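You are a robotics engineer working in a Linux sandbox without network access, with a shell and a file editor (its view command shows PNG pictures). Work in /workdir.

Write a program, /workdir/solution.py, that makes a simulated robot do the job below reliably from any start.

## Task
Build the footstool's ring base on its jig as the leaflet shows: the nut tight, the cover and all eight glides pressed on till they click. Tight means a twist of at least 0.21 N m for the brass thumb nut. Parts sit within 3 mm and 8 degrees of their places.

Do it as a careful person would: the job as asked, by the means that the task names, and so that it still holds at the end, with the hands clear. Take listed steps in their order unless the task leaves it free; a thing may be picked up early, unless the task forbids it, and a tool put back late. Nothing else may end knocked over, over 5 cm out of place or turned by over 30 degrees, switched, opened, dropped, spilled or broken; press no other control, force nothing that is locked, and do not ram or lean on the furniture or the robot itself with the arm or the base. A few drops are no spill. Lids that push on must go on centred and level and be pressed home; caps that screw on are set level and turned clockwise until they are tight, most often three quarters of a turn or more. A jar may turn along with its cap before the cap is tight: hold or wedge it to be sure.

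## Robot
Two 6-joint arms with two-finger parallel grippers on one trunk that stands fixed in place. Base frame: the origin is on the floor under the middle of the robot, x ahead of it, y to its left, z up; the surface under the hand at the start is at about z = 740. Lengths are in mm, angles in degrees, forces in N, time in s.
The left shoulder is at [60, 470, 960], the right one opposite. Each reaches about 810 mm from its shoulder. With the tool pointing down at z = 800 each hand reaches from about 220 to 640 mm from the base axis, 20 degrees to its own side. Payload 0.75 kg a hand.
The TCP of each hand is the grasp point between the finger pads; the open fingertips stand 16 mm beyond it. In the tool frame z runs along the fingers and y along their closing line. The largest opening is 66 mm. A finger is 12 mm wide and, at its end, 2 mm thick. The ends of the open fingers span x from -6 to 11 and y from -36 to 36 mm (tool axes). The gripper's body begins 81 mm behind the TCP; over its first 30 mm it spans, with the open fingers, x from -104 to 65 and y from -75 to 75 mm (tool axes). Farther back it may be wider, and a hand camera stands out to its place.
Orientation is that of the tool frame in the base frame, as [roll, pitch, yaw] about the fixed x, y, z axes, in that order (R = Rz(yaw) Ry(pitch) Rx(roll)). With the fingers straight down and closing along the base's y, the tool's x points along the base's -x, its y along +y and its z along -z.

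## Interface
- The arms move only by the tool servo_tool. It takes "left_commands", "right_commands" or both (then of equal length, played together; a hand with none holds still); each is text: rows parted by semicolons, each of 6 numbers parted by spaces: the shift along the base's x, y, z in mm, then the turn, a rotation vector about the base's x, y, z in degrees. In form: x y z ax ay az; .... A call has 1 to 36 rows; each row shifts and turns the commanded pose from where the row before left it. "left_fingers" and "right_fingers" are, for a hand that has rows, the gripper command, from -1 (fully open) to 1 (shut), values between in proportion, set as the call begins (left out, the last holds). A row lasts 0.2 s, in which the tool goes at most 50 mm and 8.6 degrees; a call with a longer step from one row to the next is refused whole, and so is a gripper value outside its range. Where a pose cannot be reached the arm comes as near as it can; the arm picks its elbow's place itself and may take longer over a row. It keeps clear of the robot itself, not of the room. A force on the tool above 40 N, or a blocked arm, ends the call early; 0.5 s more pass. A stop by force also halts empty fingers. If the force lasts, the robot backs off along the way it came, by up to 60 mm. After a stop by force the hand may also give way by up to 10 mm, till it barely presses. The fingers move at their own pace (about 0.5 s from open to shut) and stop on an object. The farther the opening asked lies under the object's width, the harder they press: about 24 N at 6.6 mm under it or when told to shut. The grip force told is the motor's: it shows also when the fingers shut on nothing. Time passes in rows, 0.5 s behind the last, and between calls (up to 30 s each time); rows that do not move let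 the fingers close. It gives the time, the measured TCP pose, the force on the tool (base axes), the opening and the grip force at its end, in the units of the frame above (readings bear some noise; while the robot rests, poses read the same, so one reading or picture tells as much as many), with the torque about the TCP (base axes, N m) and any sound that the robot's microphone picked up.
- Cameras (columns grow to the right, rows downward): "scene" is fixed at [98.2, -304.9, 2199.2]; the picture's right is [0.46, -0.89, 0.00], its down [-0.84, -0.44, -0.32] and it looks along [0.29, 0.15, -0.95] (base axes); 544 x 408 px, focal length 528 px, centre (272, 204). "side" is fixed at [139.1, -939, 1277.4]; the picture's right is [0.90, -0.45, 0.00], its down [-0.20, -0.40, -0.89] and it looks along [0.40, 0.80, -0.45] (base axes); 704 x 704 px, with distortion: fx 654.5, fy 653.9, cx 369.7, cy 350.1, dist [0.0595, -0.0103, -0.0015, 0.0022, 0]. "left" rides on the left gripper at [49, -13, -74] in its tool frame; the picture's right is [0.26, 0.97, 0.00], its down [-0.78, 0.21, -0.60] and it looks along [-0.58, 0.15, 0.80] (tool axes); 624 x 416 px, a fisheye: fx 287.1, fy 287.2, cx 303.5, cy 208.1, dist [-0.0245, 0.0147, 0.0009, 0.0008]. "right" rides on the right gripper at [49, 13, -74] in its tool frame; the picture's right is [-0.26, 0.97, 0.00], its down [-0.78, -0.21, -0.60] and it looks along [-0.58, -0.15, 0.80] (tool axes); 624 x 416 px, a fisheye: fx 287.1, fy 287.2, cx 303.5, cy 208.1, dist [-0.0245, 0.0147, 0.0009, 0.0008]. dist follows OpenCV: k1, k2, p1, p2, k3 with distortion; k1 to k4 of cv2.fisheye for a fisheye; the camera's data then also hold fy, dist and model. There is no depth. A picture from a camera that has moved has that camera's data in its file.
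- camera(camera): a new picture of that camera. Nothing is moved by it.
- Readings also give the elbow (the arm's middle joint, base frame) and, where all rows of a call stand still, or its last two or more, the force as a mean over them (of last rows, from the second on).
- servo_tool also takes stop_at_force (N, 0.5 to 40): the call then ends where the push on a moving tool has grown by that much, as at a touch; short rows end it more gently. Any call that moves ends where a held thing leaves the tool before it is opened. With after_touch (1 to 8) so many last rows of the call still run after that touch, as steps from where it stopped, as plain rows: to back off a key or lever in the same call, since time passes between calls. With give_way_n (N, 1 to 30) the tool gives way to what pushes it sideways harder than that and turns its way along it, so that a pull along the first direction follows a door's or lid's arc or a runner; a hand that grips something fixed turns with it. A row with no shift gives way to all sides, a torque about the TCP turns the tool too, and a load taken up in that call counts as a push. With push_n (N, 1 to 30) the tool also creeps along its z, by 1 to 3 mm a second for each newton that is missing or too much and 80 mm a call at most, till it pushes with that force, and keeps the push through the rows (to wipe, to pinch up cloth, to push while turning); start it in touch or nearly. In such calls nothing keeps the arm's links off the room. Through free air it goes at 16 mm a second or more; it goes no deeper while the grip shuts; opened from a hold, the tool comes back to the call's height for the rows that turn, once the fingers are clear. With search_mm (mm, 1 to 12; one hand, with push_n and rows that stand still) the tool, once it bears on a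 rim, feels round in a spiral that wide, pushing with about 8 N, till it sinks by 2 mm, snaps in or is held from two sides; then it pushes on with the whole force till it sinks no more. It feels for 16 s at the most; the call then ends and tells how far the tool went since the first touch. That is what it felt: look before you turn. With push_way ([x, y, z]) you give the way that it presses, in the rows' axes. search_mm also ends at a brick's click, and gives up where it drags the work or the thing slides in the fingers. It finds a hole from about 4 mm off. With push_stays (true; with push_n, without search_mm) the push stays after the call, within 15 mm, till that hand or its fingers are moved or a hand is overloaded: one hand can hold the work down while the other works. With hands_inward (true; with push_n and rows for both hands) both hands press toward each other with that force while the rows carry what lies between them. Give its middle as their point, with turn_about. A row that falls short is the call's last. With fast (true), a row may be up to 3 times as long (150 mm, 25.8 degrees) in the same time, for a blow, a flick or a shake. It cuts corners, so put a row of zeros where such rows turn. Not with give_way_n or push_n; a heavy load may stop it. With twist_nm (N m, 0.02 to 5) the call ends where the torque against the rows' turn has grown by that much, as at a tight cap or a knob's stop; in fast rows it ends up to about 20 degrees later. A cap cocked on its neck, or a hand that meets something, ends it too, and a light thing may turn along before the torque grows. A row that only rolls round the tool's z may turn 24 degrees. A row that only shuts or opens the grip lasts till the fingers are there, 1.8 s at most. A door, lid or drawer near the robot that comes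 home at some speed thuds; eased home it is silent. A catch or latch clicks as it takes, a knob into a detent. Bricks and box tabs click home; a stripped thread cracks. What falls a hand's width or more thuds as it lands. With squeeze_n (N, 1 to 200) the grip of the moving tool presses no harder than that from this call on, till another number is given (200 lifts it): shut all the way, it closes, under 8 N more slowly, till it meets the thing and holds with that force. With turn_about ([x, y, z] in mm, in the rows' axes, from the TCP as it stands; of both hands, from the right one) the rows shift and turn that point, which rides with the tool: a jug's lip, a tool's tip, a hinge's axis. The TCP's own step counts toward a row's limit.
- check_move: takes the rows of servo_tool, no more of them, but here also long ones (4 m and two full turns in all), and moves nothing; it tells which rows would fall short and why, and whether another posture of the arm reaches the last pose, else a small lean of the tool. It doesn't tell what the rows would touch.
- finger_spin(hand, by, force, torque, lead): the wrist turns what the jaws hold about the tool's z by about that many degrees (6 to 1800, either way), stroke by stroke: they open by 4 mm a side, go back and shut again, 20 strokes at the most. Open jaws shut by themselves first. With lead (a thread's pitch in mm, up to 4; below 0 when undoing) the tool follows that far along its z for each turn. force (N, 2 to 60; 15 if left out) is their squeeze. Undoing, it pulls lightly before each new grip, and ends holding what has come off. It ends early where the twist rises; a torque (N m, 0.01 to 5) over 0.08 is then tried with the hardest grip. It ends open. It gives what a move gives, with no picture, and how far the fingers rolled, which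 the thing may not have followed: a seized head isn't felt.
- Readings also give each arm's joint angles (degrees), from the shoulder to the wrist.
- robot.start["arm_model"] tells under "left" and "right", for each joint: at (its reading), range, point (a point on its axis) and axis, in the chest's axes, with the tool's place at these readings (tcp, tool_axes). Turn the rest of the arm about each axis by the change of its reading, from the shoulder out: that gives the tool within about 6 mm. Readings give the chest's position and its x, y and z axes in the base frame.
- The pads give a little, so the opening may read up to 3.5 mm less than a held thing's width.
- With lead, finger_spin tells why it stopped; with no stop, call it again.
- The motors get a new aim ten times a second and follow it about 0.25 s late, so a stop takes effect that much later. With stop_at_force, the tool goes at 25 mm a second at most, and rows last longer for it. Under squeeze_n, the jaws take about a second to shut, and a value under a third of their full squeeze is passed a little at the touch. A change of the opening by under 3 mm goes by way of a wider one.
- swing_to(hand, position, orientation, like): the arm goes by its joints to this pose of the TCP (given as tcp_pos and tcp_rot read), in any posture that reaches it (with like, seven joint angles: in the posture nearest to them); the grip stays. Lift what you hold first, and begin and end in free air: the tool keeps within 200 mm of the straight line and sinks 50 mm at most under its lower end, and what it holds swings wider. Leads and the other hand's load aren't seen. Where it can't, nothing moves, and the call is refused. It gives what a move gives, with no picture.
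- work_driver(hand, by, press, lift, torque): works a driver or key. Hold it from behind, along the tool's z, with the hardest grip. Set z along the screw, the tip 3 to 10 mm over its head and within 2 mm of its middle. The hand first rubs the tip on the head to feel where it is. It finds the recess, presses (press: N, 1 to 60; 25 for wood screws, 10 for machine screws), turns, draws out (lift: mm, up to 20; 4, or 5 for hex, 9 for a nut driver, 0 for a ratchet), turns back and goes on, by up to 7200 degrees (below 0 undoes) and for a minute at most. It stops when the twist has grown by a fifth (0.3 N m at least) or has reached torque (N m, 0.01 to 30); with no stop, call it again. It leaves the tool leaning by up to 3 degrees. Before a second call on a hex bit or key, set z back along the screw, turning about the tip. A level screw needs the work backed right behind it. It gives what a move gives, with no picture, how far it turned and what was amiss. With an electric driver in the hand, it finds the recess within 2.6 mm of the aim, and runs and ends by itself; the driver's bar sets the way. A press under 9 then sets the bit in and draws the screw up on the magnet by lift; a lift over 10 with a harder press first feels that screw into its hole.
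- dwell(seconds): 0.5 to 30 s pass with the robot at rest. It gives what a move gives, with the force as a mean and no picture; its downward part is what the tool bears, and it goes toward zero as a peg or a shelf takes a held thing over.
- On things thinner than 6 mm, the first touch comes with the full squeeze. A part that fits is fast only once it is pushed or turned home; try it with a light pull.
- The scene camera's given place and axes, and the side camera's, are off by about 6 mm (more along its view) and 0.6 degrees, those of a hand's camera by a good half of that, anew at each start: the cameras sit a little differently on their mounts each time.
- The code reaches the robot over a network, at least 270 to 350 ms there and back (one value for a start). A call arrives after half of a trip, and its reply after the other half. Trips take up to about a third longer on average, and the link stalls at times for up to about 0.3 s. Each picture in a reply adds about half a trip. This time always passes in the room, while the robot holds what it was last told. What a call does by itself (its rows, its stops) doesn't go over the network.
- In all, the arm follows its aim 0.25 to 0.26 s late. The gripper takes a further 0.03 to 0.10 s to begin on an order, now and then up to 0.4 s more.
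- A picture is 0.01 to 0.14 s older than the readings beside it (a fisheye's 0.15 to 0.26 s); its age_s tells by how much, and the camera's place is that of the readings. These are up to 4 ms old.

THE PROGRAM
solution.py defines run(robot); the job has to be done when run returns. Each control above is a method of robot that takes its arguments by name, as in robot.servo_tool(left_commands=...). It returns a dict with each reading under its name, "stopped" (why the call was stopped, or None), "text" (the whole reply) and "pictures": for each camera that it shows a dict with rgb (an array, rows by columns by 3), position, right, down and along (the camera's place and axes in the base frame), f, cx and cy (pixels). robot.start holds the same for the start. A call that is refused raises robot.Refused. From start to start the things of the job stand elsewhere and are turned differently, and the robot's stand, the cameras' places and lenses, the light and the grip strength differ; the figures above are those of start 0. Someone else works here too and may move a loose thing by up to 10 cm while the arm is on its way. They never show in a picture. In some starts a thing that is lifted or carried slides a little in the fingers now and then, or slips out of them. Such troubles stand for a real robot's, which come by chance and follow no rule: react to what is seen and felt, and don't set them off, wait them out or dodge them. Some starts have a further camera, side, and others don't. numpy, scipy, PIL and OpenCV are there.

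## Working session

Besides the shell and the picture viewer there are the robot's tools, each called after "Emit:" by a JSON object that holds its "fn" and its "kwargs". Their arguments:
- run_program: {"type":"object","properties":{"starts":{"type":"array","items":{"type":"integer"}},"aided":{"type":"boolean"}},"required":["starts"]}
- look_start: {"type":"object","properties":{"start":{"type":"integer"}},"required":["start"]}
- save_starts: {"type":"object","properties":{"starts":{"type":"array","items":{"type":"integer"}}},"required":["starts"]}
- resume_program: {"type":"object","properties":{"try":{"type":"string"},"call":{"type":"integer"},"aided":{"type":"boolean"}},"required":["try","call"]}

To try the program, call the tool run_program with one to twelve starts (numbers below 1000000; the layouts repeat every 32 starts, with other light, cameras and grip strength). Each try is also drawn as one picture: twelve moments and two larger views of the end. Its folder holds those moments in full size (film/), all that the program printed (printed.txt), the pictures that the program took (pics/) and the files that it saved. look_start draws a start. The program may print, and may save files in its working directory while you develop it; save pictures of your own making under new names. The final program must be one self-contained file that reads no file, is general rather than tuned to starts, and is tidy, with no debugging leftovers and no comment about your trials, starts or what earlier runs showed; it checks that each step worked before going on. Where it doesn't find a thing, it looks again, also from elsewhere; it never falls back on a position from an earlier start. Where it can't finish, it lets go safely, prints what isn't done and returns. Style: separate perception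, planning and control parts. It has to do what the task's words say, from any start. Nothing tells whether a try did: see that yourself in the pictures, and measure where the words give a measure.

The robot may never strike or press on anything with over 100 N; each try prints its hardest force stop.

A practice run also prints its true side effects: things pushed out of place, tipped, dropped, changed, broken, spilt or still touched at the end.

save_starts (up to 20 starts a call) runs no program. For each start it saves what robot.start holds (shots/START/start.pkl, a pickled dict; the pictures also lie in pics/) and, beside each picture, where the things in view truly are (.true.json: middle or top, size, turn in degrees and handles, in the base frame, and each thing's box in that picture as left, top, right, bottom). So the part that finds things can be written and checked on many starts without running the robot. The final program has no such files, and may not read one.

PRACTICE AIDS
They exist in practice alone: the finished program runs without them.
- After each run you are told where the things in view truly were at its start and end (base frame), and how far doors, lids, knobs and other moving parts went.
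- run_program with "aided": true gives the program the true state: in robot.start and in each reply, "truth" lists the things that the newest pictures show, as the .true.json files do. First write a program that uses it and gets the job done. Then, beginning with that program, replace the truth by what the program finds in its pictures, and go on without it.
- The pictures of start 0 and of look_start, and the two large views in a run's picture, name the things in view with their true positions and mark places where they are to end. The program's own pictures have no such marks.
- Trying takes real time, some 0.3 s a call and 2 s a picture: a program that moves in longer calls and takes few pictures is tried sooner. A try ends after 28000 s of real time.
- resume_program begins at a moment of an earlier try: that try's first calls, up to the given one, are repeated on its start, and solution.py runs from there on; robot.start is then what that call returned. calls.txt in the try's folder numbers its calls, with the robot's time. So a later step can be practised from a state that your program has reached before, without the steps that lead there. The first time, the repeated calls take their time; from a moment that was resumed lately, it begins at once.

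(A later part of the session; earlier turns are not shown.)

View /workdir/v/scenes0.png

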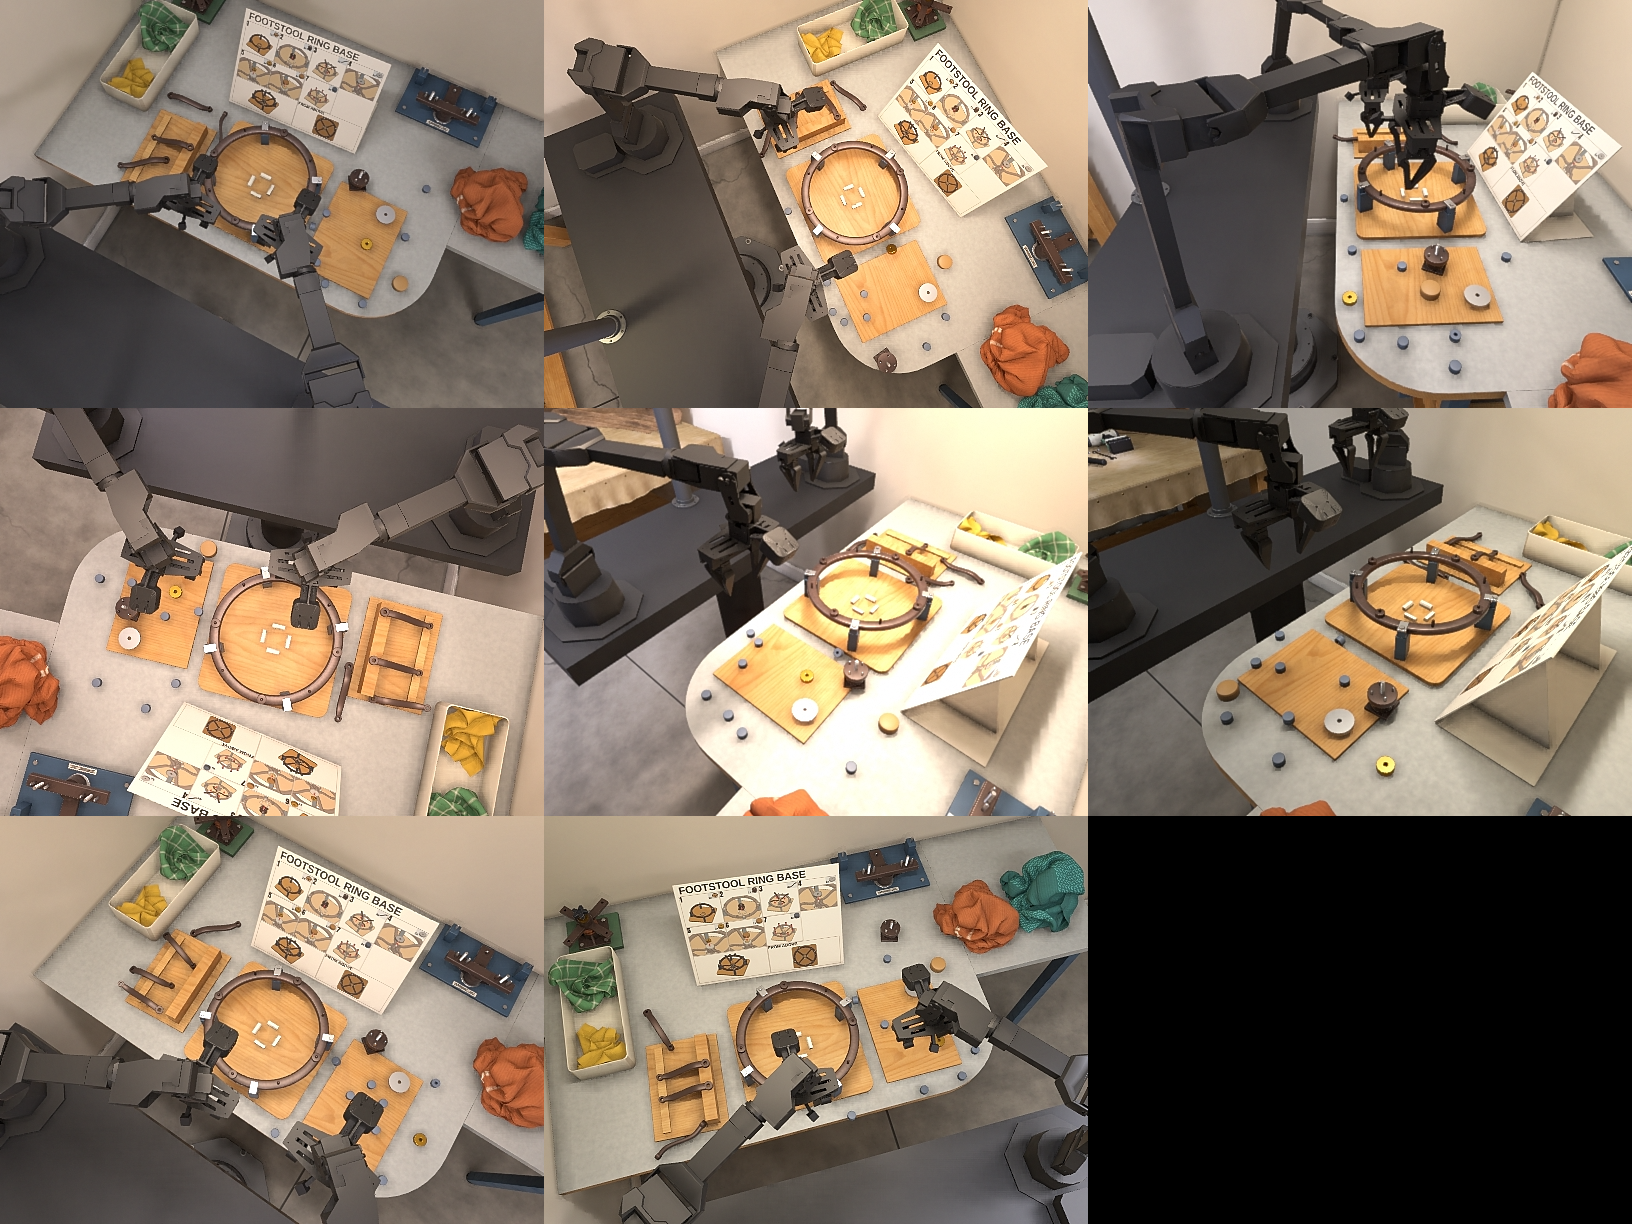

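View /workdir/v/leaf.png

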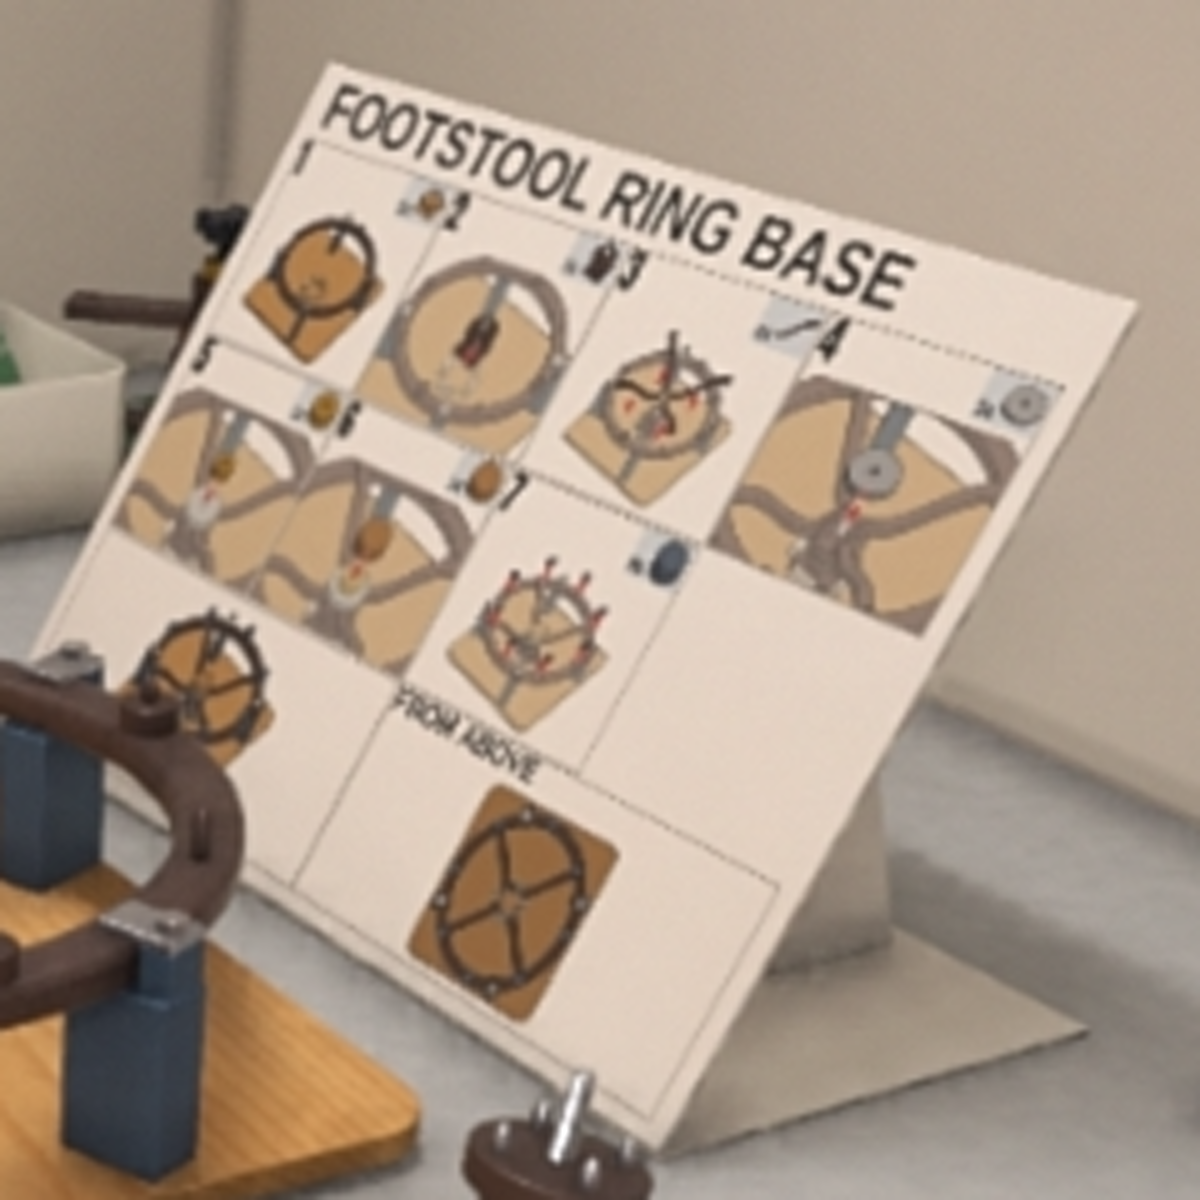

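```bash
cd /workdir; cat > tr.py <<'E'
import json,glob,collections
allt=collections.defaultdict(list)
for i in range(32):
    seen={}
    for f in glob.glob(f'shots/{i}/pics/*.true.json'):
        for t in json.load(open(f))['things']:
            seen[(t['name'],tuple(t['centre']))]=t
    for t in seen.values(): allt[t['name']].append((i,t))
    print(i, len(seen), end='; ')
print()
for n,l in allt.items():
    print(n, set(tuple(t['size']) for i,t in l), set(k for i,t in l for k in t))
    last=-1
    for i,t in l:
        if i!=last: print('\n ',i,end=': ') if n in('stool leg','ring glide') else print(' |',i,end=': ')
        last=i
        c=t['centre']
        if n=='ring glide': print(f"({c[0]:.0f},{c[1]:.0f},{c[2]:.0f}) t{t['tilt']}",end=' ')
        else: print(f"({c[0]:.0f},{c[1]:.0f},{c[2]:.0f}) y{t['yaw']:.0f} t{t['tilt']}",end=' ')
    print()
E
python3 tr.py
```

```text
0 16; 1 16; 2 16; 3 16; 4 16; 5 16; 6 16; 7 16; 8 16; 9 16; 10 16; 11 16; 12 16; 13 16; 14 16; 15 16; 16 16; 17 16; 18 16; 19 16; 20 16; 21 16; 22 16; 23 16; 24 16; 25 16; 26 16; 27 16; 28 16; 29 16; 30 16; 31 16; 
stool leg {(144.0, 22.0, 50.0)} {'centre', 'yaw', 'tilt', 'box', 'size', 'foot_top_z', 'name'}

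  0: (711,298,749) y95 t19 (471,313,762) y-55 t23 (558,263,782) y-87 t0 (660,164,750) y178 t90 
  1: (401,366,753) y45 t15 (512,400,782) y-117 t0 (697,393,749) y-65 t19 (620,380,782) y-90 t0 
  2: (601,407,752) y133 t14 (299,388,752) y-26 t14 (465,471,753) y-96 t14 
  3: (342,377,782) y-91 t0 (547,406,764) y-86 t23 (462,375,782) y-91 t0 (553,269,749) y-180 t19 
  4: (336,283,749) y-97 t19 (658,345,754) y-5 t23 (513,324,782) y-91 t0 (607,236,755) y-140 t12 
  5: (623,345,750) y-49 t22 (357,451,756) y-105 t16 (469,373,782) y-90 t0 (358,252,752) y-179 t159 
  6: (412,421,761) y-90 t21 (476,433,759) y97 t27 (586,420,757) y72 t22 (703,379,749) y136 t19 
  7: (349,367,754) y-51 t89 (457,331,782) y-93 t0 (517,328,782) y-93 t0 (656,375,755) y23 t24 
  8: (262,473,752) y-90 t159 (387,504,753) y-64 t17 (469,436,782) y-83 t0 (572,442,755) y-21 t24 
  9: (460,397,782) y-97 t0 (335,388,755) y166 t24 (613,377,752) y-153 t14 (524,376,782) y-88 t0 
  10: (293,368,752) y-98 t159 (409,323,782) y-90 t0 (580,283,755) y-28 t24 (598,388,755) y31 t24 
  11: (445,417,760) y82 t28 (509,323,782) y-90 t0 (555,377,758) y94 t26 (677,347,752) y-124 t14 
  12: (359,442,752) y-43 t14 (459,423,782) y-90 t0 (519,423,782) y-90 t0 (683,398,751) y19 t21 
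  13: (364,503,753) y-35 t16 (459,473,782) y-90 t0 (544,515,763) y-72 t23 (639,438,749) y-87 t19 
  14: (339,324,752) y-90 t159 (459,273,782) y-90 t0 (519,273,782) y-90 t0 (579,273,782) y-90 t0 
  15: (413,354,782) y-74 t4 (636,353,749) y-90 t19 (525,325,782) y-91 t0 (585,325,782) y-91 t0 
  16: (288,441,749) y70 t19 (382,463,753) y-97 t14 (611,336,749) y-80 t19 (529,373,782) y-90 t0 
  17: (335,379,755) y-154 t24 (596,357,749) y92 t19 (464,365,782) y-93 t0 (524,361,782) y-93 t0 
  18: (307,461,755) y109 t24 (409,423,782) y-90 t0 (466,482,759) y97 t27 (591,421,749) y-79 t19 
  19: (331,260,750) y161 t90 (402,431,759) y88 t26 (490,469,753) y-88 t14 (602,396,752) y97 t159 
  20: (410,326,756) y79 t29 (502,272,782) y-89 t0 (562,273,782) y-89 t0 (622,273,782) y-89 t0 
  21: (352,400,782) y-95 t1 (287,366,749) y-97 t19 (474,495,750) y-174 t90 (602,405,749) y-94 t19 
  22: (324,337,749) y-89 t19 (405,440,782) y-79 t0 (515,429,782) y-91 t0 (601,448,782) y-88 t0 
  23: (448,307,784) y-86 t2 (511,413,758) y-175 t19 (380,295,749) y-91 t19 (697,344,752) y-136 t14 
  24: (349,373,782) y-90 t0 (409,373,782) y-90 t0 (474,465,753) y-99 t14 (307,418,755) y93 t24 
  25: (274,343,749) y93 t19 (409,373,782) y-90 t0 (619,388,750) y-84 t90 (488,393,782) y-66 t0 
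  26: (428,333,782) y-108 t0 (623,401,757) y-52 t95 (519,323,782) y-90 t0 (672,310,752) y159 t14 
  27: (298,435,750) y69 t23 (403,381,782) y-90 t0 (469,472,760) y78 t28 (604,382,749) y94 t19 
  28: (347,480,782) y-92 t0 (407,478,782) y-92 t0 (470,563,754) y-101 t14 (601,467,755) y-43 t25 
  29: (399,404,760) y96 t28 (459,323,782) y-90 t0 (556,352,781) y-99 t2 (655,358,749) y-90 t19 
  30: (349,373,782) y-90 t0 (409,373,782) y-90 t0 (469,373,782) y-90 t0 (572,394,755) y24 t24 
  31: (467,324,782) y-81 t0 (667,348,751) y62 t30 (524,313,782) y-90 t0 (583,349,763) y-92 t23 
stool hub {(56.0, 56.0, 69.0)} {'centre', 'yaw', 'tilt', 'box', 'size', 'foot_top_z', 'name'}
 | 0: (707,-270,781) y-152 t11  | 1: (449,-404,774) y10 t0  | 2: (476,-185,783) y-115 t0  | 3: (476,-299,783) y-96 t0  | 4: (631,-193,783) y123 t0  | 5: (577,-197,783) y-172 t0  | 6: (657,-176,781) y-43 t11  | 7: (791,-322,774) y164 t0  | 8: (547,-131,783) y-90 t0  | 9: (484,-174,783) y-100 t0  | 10: (377,-374,783) y71 t0  | 11: (754,-281,774) y-69 t0  | 12: (668,-144,779) y-43 t9  | 13: (636,-43,783) y-27 t0  | 14: (750,-308,774) y20 t0  | 15: (770,-298,774) y107 t0  | 16: (547,-181,783) y-90 t0  | 17: (491,-404,774) y30 t0  | 18: (538,-103,783) y-171 t0  | 19: (462,-182,783) y-3 t0  | 20: (665,-259,783) y83 t0  | 21: (674,-244,774) y-153 t0  | 22: (672,-153,779) y75 t11  | 23: (607,-412,780) y116 t10  | 24: (693,-188,774) y101 t0  | 25: (455,-280,783) y-179 t0  | 26: (657,-242,780) y61 t11  | 27: (547,-181,783) y-90 t0  | 28: (323,-276,774) y117 t0  | 29: (744,-319,774) y20 t0  | 30: (555,-134,783) y179 t0  | 31: (454,-442,774) y-11 t0 
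clamp disc {(54.0, 54.0, 8.0)} {'centre', 'yaw', 'tilt', 'box', 'size', 'foot_top_z', 'name'}
 | 0: (647,-381,759) y-90 t0  | 1: (647,-281,759) y-90 t0  | 2: (547,-281,759) y-90 t0  | 3: (547,-281,759) y-90 t0  | 4: (597,-331,759) y-90 t0  | 5: (547,-281,759) y-90 t0  | 6: (597,-281,759) y-90 t0  | 7: (597,-331,759) y-90 t0  | 8: (547,-231,759) y-90 t0  | 9: (547,-281,759) y-90 t0  | 10: (547,-331,759) y-90 t0  | 11: (647,-331,759) y-90 t0  | 12: (597,-231,759) y-90 t0  | 13: (597,-181,759) y-90 t0  | 14: (597,-381,759) y-90 t0  | 15: (597,-331,759) y-90 t0  | 16: (547,-281,759) y-90 t0  | 17: (547,-281,759) y-90 t0  | 18: (547,-231,759) y-90 t0  | 19: (547,-281,759) y-90 t0  | 20: (647,-381,759) y-90 t0  | 21: (547,-281,759) y-90 t0  | 22: (597,-231,759) y-90 t0  | 23: (597,-331,759) y-90 t0  | 24: (547,-281,759) y-90 t0  | 25: (547,-281,759) y-90 t0  | 26: (597,-331,759) y-90 t0  | 27: (547,-281,759) y-90 t0  | 28: (547,-181,759) y-90 t0  | 29: (597,-331,759) y-90 t0  | 30: (547,-281,759) y-90 t0  | 31: (597,-331,759) y-90 t0 
brass thumb nut {(32.0, 32.0, 12.0)} {'centre', 'yaw', 'tilt', 'box', 'size', 'foot_top_z', 'name'}
 | 0: (545,-368,755) y25 t0  | 1: (606,-123,754) y-147 t35  | 2: (280,-267,746) y-81 t0  | 3: (407,-200,755) y162 t0  | 4: (542,-258,755) y-136 t0  | 5: (660,-288,746) y-166 t0  | 6: (502,-395,746) y-136 t0  | 7: (433,-344,755) y74 t0  | 8: (302,-78,752) y86 t25  | 9: (449,-370,746) y-132 t0  | 10: (696,-343,746) y163 t0  | 11: (504,-458,746) y-119 t0  | 12: (595,-295,752) y-107 t23  | 13: (687,-189,746) y176 t0  | 14: (333,-280,746) y88 t0  | 15: (475,-456,746) y104 t0  | 16: (272,-295,746) y134 t0  | 17: (618,-212,746) y12 t0  | 18: (484,-178,755) y-145 t0  | 19: (689,-262,746) y-111 t0  | 20: (368,-234,746) y0 t0  | 21: (542,-384,746) y-102 t0  |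 22: (563,-134,755) y-128 t0  | 23: (320,-249,746) y28 t0  | 24: (475,-429,746) y25 t0  | 25: (282,-276,746) y74 t0  | 26: (461,-285,755) y-34 t0  | 27: (483,-262,755) y56 t0  | 28: (560,-306,746) y32 t0  | 29: (480,-196,755) y-176 t0  | 30: (407,-386,746) y77 t0  | 31: (319,-262,746) y-157 t0 
hub cover {(43.0, 43.0, 21.0)} {'centre', 'yaw', 'tilt', 'box', 'size', 'foot_top_z', 'name'}
 | 0: (487,-495,750) y-126 t0  | 1: (738,-222,750) y-97 t0  | 2: (452,-261,759) y-15 t0  | 3: (279,-147,750) y157 t0  | 4: (750,-240,750) y11 t0  | 5: (324,-367,750) y-177 t0  | 6: (331,-208,750) y55 t0  | 7: (655,-424,750) y100 t0  | 8: (378,-80,759) y166 t0  | 9: (303,-332,756) y-131 t16  | 10: (437,-460,750) y108 t0  | 11: (367,-345,750) y61 t0  | 12: (518,-355,750) y-178 t0  | 13: (548,-302,750) y-162 t0  | 14: (427,-492,750) y-38 t0  | 15: (563,-404,755) y25 t14  | 16: (463,-315,759) y-94 t0  | 17: (548,-204,759) y-64 t0  | 18: (318,-79,757) y-69 t20  | 19: (489,-406,750) y-111 t0  | 20: (508,-397,759) y-121 t0  | 21: (281,-144,750) y-61 t0  | 22: (458,-325,750) y-54 t0  | 23: (632,-208,759) y-85 t0  | 24: (377,-372,750) y-73 t0  | 25: (434,-397,750) y-125 t0  | 26: (362,-246,759) y-164 t0  | 27: (313,-190,759) y-1 t0  | 28: (434,-288,750) y-135 t0  | 29: (321,-200,750) y0 t0  | 30: (510,-409,750) y89 t0  | 31: (559,-191,759) y104 t0 
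ring glide {(22.0, 22.0, 14.0)} {'centre', 'yaw', 'tilt', 'box', 'size', 'foot_top_z', 'name'}

  0: (384,-247,747) t0 (435,-267,756) t0 (778,-456,747) t0 (524,-210,751) t85 (393,-312,747) t0 (616,-457,747) t0 (390,-426,747) t0 (576,-230,756) t0 
  1: (667,-367,747) t0 (384,-135,747) t0 (384,-260,747) t0 (451,-273,756) t0 (362,115,747) t0 (366,-220,747) t0 (577,-420,747) t0 (472,-209,756) t0 
  2: (269,75,747) t0 (298,-358,747) t0 (484,-366,747) t180 (650,-162,747) t0 (470,-428,747) t0 (288,-127,747) t0 (381,-375,747) t0 (400,-191,756) t0 
  3: (673,-335,747) t0 (442,-131,756) t0 (279,-269,747) t0 (706,-200,747) t0 (410,-313,756) t0 (473,-210,756) t0 (630,-143,747) t0 (418,-399,747) t0 
  4: (400,-326,756) t0 (742,-366,747) t0 (383,-255,756) t0 (556,-153,752) t138 (525,-448,747) t0 (473,-438,747) t0 (396,-434,747) t0 (338,-240,747) t0 
  5: (359,-262,756) t0 (519,-400,747) t0 (470,-335,756) t0 (378,-407,747) t0 (390,-117,751) t85 (311,-287,756) t0 (272,-193,747) t0 (484,-201,756) t0 
  6: (367,-362,747) t0 (528,-273,756) t0 (499,-193,756) t0 (557,-118,752) t34 (553,-225,756) t0 (650,-363,747) t180 (316,-84,747) t0 (460,-289,756) t0 
  7: (608,-161,751) t87 (515,-218,756) t0 (317,-264,747) t0 (300,-62,747) t0 (530,-453,747) t0 (327,-373,747) t0 (386,-433,747) t0 (711,-290,747) t0 
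  8: (371,-351,747) t0 (276,-144,747) t0 (274,-251,747) t0 (369,-276,756) t0 (563,-342,747) t0 (375,-204,756) t0 (631,-71,747) t0 (619,-152,747) t0 
  9: (330,-131,756) t0 (618,-175,747) t0 (410,-136,756) t0 (395,-423,747) t0 (443,-257,756) t0 (632,-265,747) t0 (337,-203,756) t0 (271,-173,747) t0 
  10: (363,-308,756) t0 (267,-77,747) t0 (513,-222,756) t0 (280,-265,747) t0 (637,-314,747) t0 (450,-363,756) t0 (276,-340,747) t0 (497,-473,747) t0 
  11: (558,-330,756) t0 (661,-418,747) t0 (568,-290,756) t0 (490,-286,756) t0 (361,76,747) t0 (372,-242,747) t0 (425,-441,747) t0 (564,-189,756) t0 
  12: (587,-139,756) t0 (392,-278,756) t0 (334,-129,747) t0 (486,-92,756) t0 (409,-131,756) t0 (534,-200,756) t0 (453,-333,747) t0 (314,-17,747) t0 
  13: (728,-262,747) t0 (409,-271,747) t0 (442,-318,747) t0 (333,-127,747) t180 (300,15,747) t0 (451,-220,756) t0 (375,-194,756) t0 (364,-263,747) t0 
  14: (678,-334,747) t0 (378,-259,756) t0 (608,-254,756) t0 (444,-371,756) t0 (316,-105,747) t0 (697,-404,747) t0 (369,-420,756) t0 (611,-463,747) t0 
  15: (479,-225,756) t0 (317,-360,747) t0 (606,-179,756) t0 (453,-328,756) t0 (404,-412,747) t0 (317,-144,747) t0 (499,-402,747) t0 (557,-250,756) t0 
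  16: (472,-170,756) t0 (275,-169,747) t0 (450,-422,747) t0 (626,-369,747) t0 (299,-125,752) t32 (365,-289,756) t0 (418,-136,756) t0 (685,-227,747) t0 
  17: (359,-382,747) t0 (684,-292,747) t0 (338,-305,756) t0 (412,-408,747) t0 (296,-162,747) t0 (265,2,747) t0 (473,-228,756) t0 (270,-106,747) t0 
  18: (439,-371,747) t0 (544,-169,756) t0 (268,14,747) t0 (266,-61,747) t0 (292,-232,747) t0 (301,-157,752) t35 (310,-319,747) t0 (425,-249,756) t0 
  19: (266,-110,747) t0 (280,-161,747) t0 (626,-175,747) t0 (653,-318,747) t0 (629,-246,747) t0 (325,-248,756) t0 (562,-179,756) t0 (359,-115,747) t0 
  20: (443,-338,756) t0 (387,-342,747) t0 (423,-493,747) t0 (629,-435,756) t0 (587,-358,756) t0 (651,-490,747) t0 (599,-229,756) t0 (534,-461,747) t0 
  21: (367,-169,756) t0 (377,-313,756) t0 (492,-244,756) t0 (481,-400,747) t0 (500,-180,756) t0 (425,-404,747) t0 (376,-370,747) t0 (446,-130,756) t0 
  22: (375,-223,756) t0 (550,-321,747) t0 (345,-316,747) t0 (486,-238,756) t0 (465,-152,756) t0 (428,-219,756) t0 (329,-129,747) t0 (398,-334,747) t0 
  23: (427,-285,756) t0 (318,56,747) t0 (366,-420,747) t0 (519,-183,756) t0 (315,-170,747) t0 (473,-474,747) t0 (425,-462,747) t0 (518,-428,747) t0 
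  24: (266,80,747) t0 (481,-369,747) t0 (288,-234,747) t0 (717,-260,747) t0 (572,-174,756) t0 (311,-376,747) t0 (365,-244,756) t0 (429,-245,756) t0 
  25: (546,-179,756) t0 (543,-387,747) t0 (294,-229,747) t0 (351,-227,756) t0 (270,-126,747) t0 (281,-176,747) t0 (475,-210,756) t0 (330,-164,756) t0 
  26: (592,-467,747) t0 (442,-217,756) t0 (335,-380,747) t0 (437,-409,747) t0 (673,-336,747) t0 (532,-380,756) t0 (384,-414,747) t180 (657,-412,747) t0 
  27: (417,-326,756) t0 (503,-379,747) t0 (264,-95,747) t0 (369,-392,747) t0 (483,-127,756) t0 (276,-250,747) t0 (655,-276,747) t0 (642,-188,747) t0 
  28: (294,-129,747) t0 (579,-112,756) t0 (266,-8,747) t0 (624,-240,747) t0 (288,-51,747) t0 (463,-29,756) t0 (337,-28,756) t0 (359,-111,756) t0 
  29: (482,-422,747) t0 (371,-414,747) t0 (505,-480,747) t0 (421,-454,747) t0 (575,-252,756) t0 (431,-178,756) t0 (324,-286,747) t180 (430,-250,756) t0 
  30: (310,-385,747) t0 (326,-200,756) t0 (274,-297,747) t0 (484,-273,756) t0 (714,-222,747) t0 (355,-331,756) t0 (681,-324,747) t0 (281,-137,747) t0 
  31: (563,-458,747) t0 (698,-327,747) t0 (542,-269,756) t0 (380,-361,756) t0 (617,-227,756) t0 (387,-467,747) t0 (318,-339,747) t0 (374,-420,747) t0 
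ring jig {(330.0, 330.0, 113.0)} {'centre', 'yaw', 'tilt', 'box', 'size', 'foot_top_z', 'name'}
 | 2: (464,74,796) y-90 t0 
```

View /workdir/v/scenes1.png

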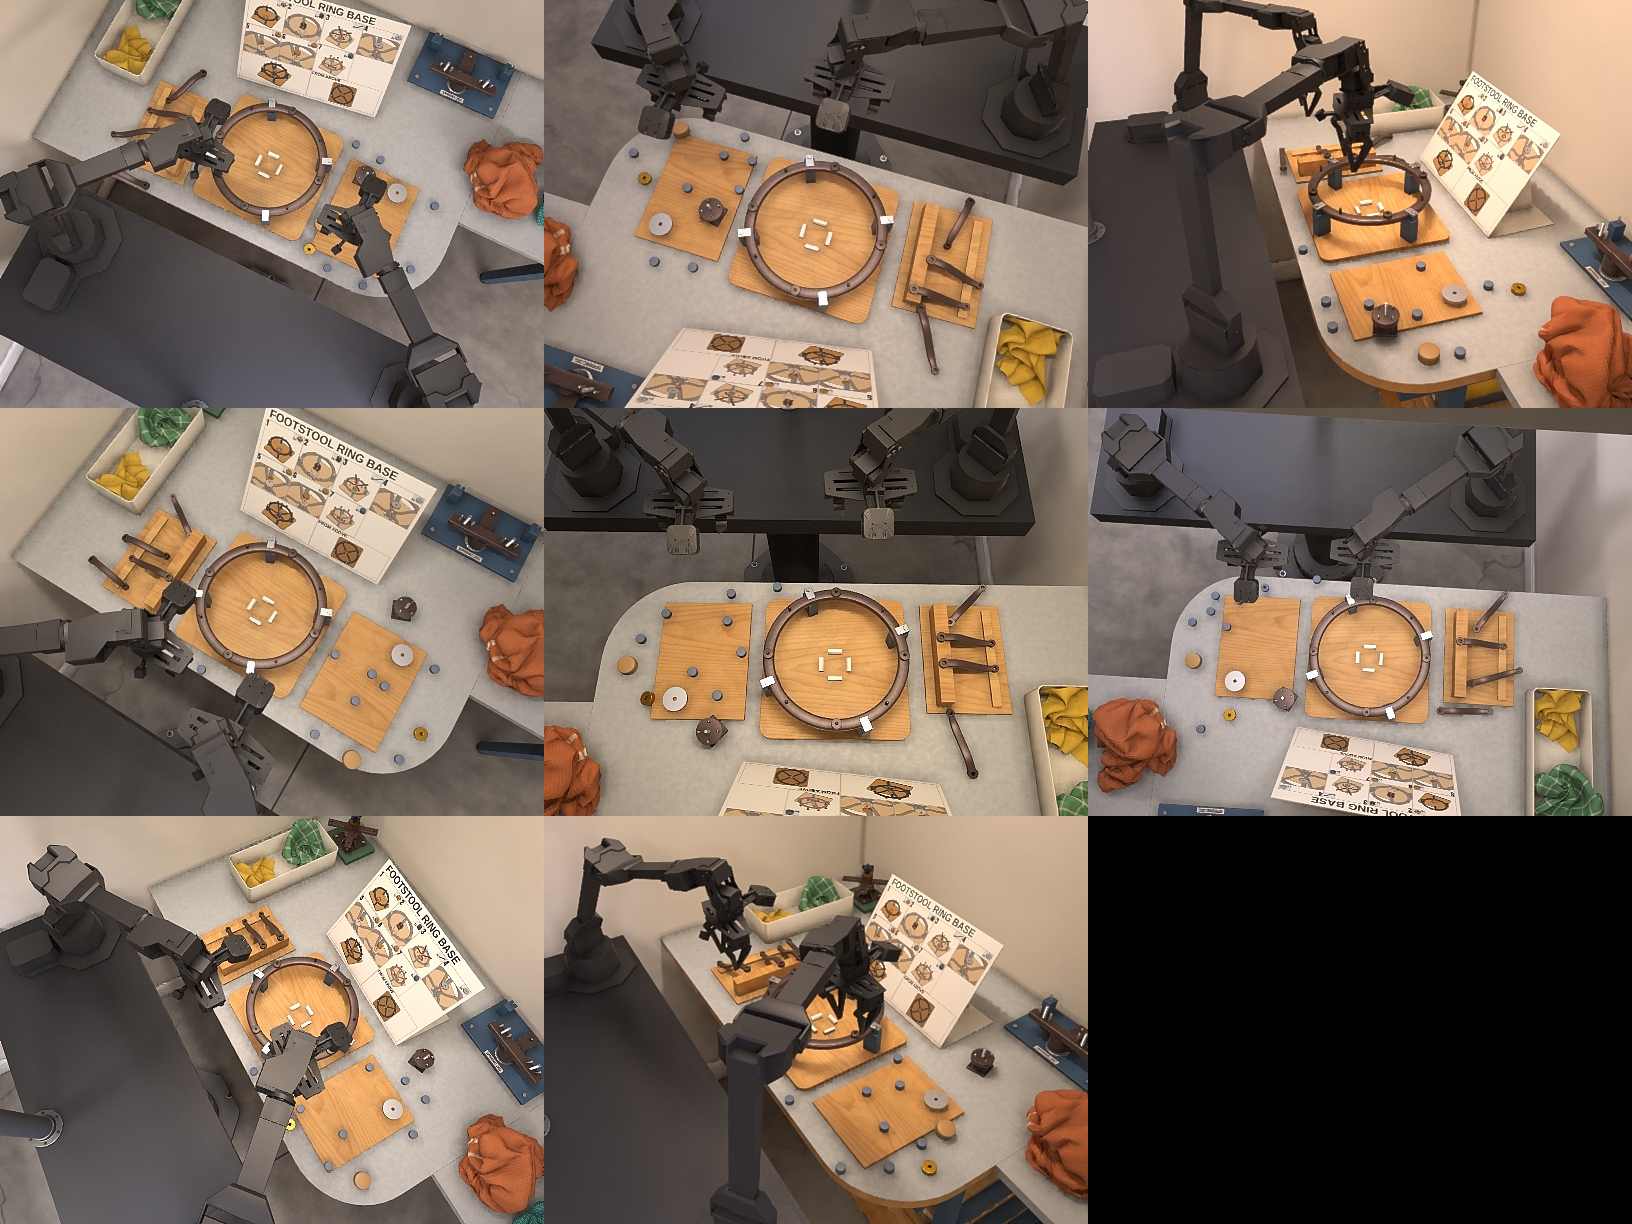

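Emit:
{"fn": "look_start", "kwargs": {"start": 2}}

```text
time: 0.0
left_tcp_pos: [343.4, 81.6, 971.6]
left_tcp_rot: [179.0, -0.7, 179.8]
left_contact_force: [0.1, -0.3, -0.2]
left_ft_torque: [0.05, 0.02, -0.04]
left_width: 65.9
left_finger_force: 0.2
left_joint angles: [53.9, 26.4, 0.0, 69.5, 0.0, 85.4, 53.6]
left_elbow: [169.3, 318.7, 1200.5]
right_tcp_pos: [379.2, -261.6, 1071.2]
right_tcp_rot: [-179.3, -1.0, -179.8]
right_contact_force: [0.6, 0.2, 1.0]
right_ft_torque: [0.05, 0.01, 0.01]
right_width: 66.0
right_finger_force: 0.0
right_joint angles: [33.2, 5.1, 0.0, 81.6, 0.0, 94.6, 32.9]
right_elbow: [130.9, -420.3, 1255.7]
chest position: [0.0, -0.1, 959.9]
chest axes: [[1.0, 0.0, 0.0], [0.0, 1.0, 0.0], [0.0, 0.0, 1.0]]
pictures: runs/003_start2/pics/000_scene.png, runs/003_start2/pics/000_right.png, runs/003_start2/pics/000_left.png, runs/003_start2/pics/000_side.png
```

```bash
cd /workdir; cat > solution.py <<'E'
import numpy as np, time, pickle, os, sys
from scipy.spatial.transform import Rotation as Rot
def run(robot):
    print([a for a in dir(robot) if not a.startswith('_')])
    print(robot.start.keys())
    print(robot.start.get('truth'))
    t=time.time()
    r=robot.servo_tool(right_commands="0 0 -20 0 0 0; 0 0 -20 0 0 0")
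    print(time.time()-t, r['text'], r.keys(), r['pictures'].keys())
    t=time.time()
    r=robot.camera(camera='right')
    print(time.time()-t, r['text'], r.keys(), r['pictures'].keys())
    print(r.get('truth'))
    t=time.time()
    r=robot.check_move(right_commands="400 0 -20 0 0 0; 0 0 -20 0 0 0")
    print(time.time()-t, r['text'], r.keys())
    t=time.time()
    r=robot.dwell(seconds=1)
    print(time.time()-t, r['text'], r.keys())
    r=robot.servo_tool(right_commands="0 0 0 0 0 0", right_fingers=1)
    print(time.time()-t, r['text'], r.keys(), r['pictures'].keys())
    r=robot.camera(camera='right')
E
```

```text
(no output)
```

Emit:
{"fn": "run_program", "kwargs": {"starts": [0], "aided": true}}

```text
start 0: the program ran to its end; ended at 6 s after 6 calls; force stops 0; side effects: none; picture: runs/004_start0/film.png
truly, at the start (base frame, mm): stool leg middle [711.0, 298.0, 749.0], turned 95.0 degrees; stool leg middle [471.0, 313.0, 762.0], turned -55.0 degrees; stool leg middle [558.0, 263.0, 782.0], turned -87.0 degrees; stool leg middle [660.0, 164.0, 750.0], turned 178.0 degrees; stool hub middle [707.0, -270.0, 781.0], turned -152.0 degrees; clamp disc middle [647.0, -381.0, 759.0], turned -90.0 degrees; brass thumb nut middle [545.0, -368.0, 755.0], turned 25.0 degrees; hub cover middle [487.0, -495.0, 750.0], turned -126.0 degrees; ring glide middle [384.0, -247.0, 747.0], turned -72.0 degrees; ring glide middle [435.0, -267.0, 756.0], turned 116.0 degrees; ring glide middle [778.0, -456.0, 747.0], turned 23.0 degrees; ring glide middle [524.0, -210.0, 751.0], turned -173.0 degrees; ring glide middle [393.0, -312.0, 747.0], turned 101.0 degrees; ring glide middle [616.0, -457.0, 747.0], turned -66.0 degrees; ring glide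 middle [390.0, -426.0, 747.0], turned 51.0 degrees; ring glide middle [576.0, -230.0, 756.0], turned 104.0 degrees
truly, at the end (base frame, mm): stool leg middle [711.0, 298.0, 749.0], turned 95.0 degrees; stool leg middle [471.0, 313.0, 762.0], turned -55.0 degrees; stool leg middle [558.0, 263.0, 782.0], turned -87.0 degrees; stool leg middle [660.0, 164.0, 750.0], turned 178.0 degrees; stool hub middle [707.0, -270.0, 781.0], turned -152.0 degrees; clamp disc middle [647.0, -381.0, 759.0], turned -90.0 degrees; brass thumb nut middle [545.0, -368.0, 755.0], turned 25.0 degrees; hub cover middle [487.0, -495.0, 750.0], turned -126.0 degrees; ring glide middle [384.0, -247.0, 747.0], turned -72.0 degrees; ring glide middle [435.0, -267.0, 756.0], turned 116.0 degrees; ring glide middle [778.0, -456.0, 747.0], turned 23.0 degrees; ring glide middle [524.0, -210.0, 751.0], turned -173.0 degrees; ring glide middle [393.0, -312.0, 747.0], turned 101.0 degrees; ring glide middle [616.0, -457.0, 747.0], turned -66.0 degrees; ring glide middle [390.0, -426.0, 747.0], turned 51.0 degrees; ring glide middle [576.0, -230.0, 756.0], turned 104.0 degrees
me: 3.8
left_tcp_pos: [349.6, 45.7, 971.0]
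left_tcp_rot: [179.0, -0.9, 179.8]
left_contact_force: [-0.9, 2.6, -1.2]
left_mean force: [-1.7, 2.46, -1.17]
left_ft_torque: [0.0, -0.1, 0.03]
left_width: 66.1
left_finger_force: 0.0
left_joint angles: [55.7, 34.4, 0.0, 56.3, 0.1, 90.7, 55.4]
left_elbow: [184.0, 289.4, 1175.3]
right_tcp_pos: [367.0, -198.0, 977.4]
right_tcp_rot: [-179.5, -0.6, -179.8]
right_contact_force: [-0.1, 0.6, 2.8]
right_mean force: [0.23, 0.74, 2.46]
right_ft_torque: [-0.06, -0.02, -0.05]
right_width: 66.0
right_finger_force: 0.0
right_joint angles: [41.5, 11.8, 0.0, 90.5, 0.1, 78.5, 41.2]
right_elbow: [149.0, -393.3, 1241.1]
chest position: [-0.0, 0.0, 960.0]
chest axes: [[1.0, 0.0, 0.0], [0.0, 1.0, 0.0], [0.0, 0.0, 1.0]] dict_keys(['stopped', 'text', 'time', 'left_tcp_pos', 'left_tcp_rot', 'left_contact_force', 'left_mean force', 'left_ft_torque', 'left_width', 'left_finger_force', 'left_joint angles', 'left_elbow', 'right_tcp_pos', 'right_tcp_rot', 'right_contact_force', 'right_mean force', 'right_ft_torque', 'right_width', 'right_finger_force', 'right_joint angles', 'right_elbow', 'chest position', 'chest axes', 'truth', 'pictures'])
1.3859612941741943 time: 5.3
left_tcp_pos: [349.6, 45.6, 971.0]
left_tcp_rot: [179.0, -0.9, 179.8]
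left_contact_force: [-2.6, 2.9, -0.8]
left_mean force: [-1.53, 2.3, -0.88]
left_ft_torque: [-0.03, -0.09, 0.01]
left_width: 66.1
left_finger_force: 0.0
left_joint angles: [55.7, 34.4, 0.0, 56.3, 0.1, 90.7, 55.4]
left_elbow: [184.0, 289.4, 1175.3]
right_tcp_pos: [366.6, -198.9, 976.0]
right_tcp_rot: [-179.3, -0.7, -179.8]
right_contact_force: [-1.7, -1.2, 0.3]
right_mean force: [-0.18, -0.6, 1.51]
right_ft_torque: [0.09, 0.01, 0.0]
right_width: 0.0
right_finger_force: 17.6
right_joint angles: [41.5, 11.9, 0.0, 90.8, 0.0, 78.4, 41.2]
right_elbow: [149.0, -393.3, 1241.1]
right joints allow a turn about the tool's z of: [130.0, -210.0]
chest position: [-0.0, 0.0, 960.0]
chest axes: [[1.0, 0.0, 0.0], [0.0, 1.0, 0.0], [0.0, 0.0, 1.0]] dict_keys(['stopped', 'text', 'time', 'left_tcp_pos', 'left_tcp_rot', 'left_contact_force', 'left_mean force', 'left_ft_torque', 'left_width', 'left_finger_force', 'left_joint angles', 'left_elbow', 'right_tcp_pos', 'right_tcp_rot', 'right_contact_force', 'right_mean force', 'right_ft_torque', 'right_width', 'right_finger_force', 'right_joint angles', 'right_elbow', "right joints allow a turn about the tool's z of", 'chest position', 'chest axes', 'truth', 'pictures']) dict_keys([])
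```

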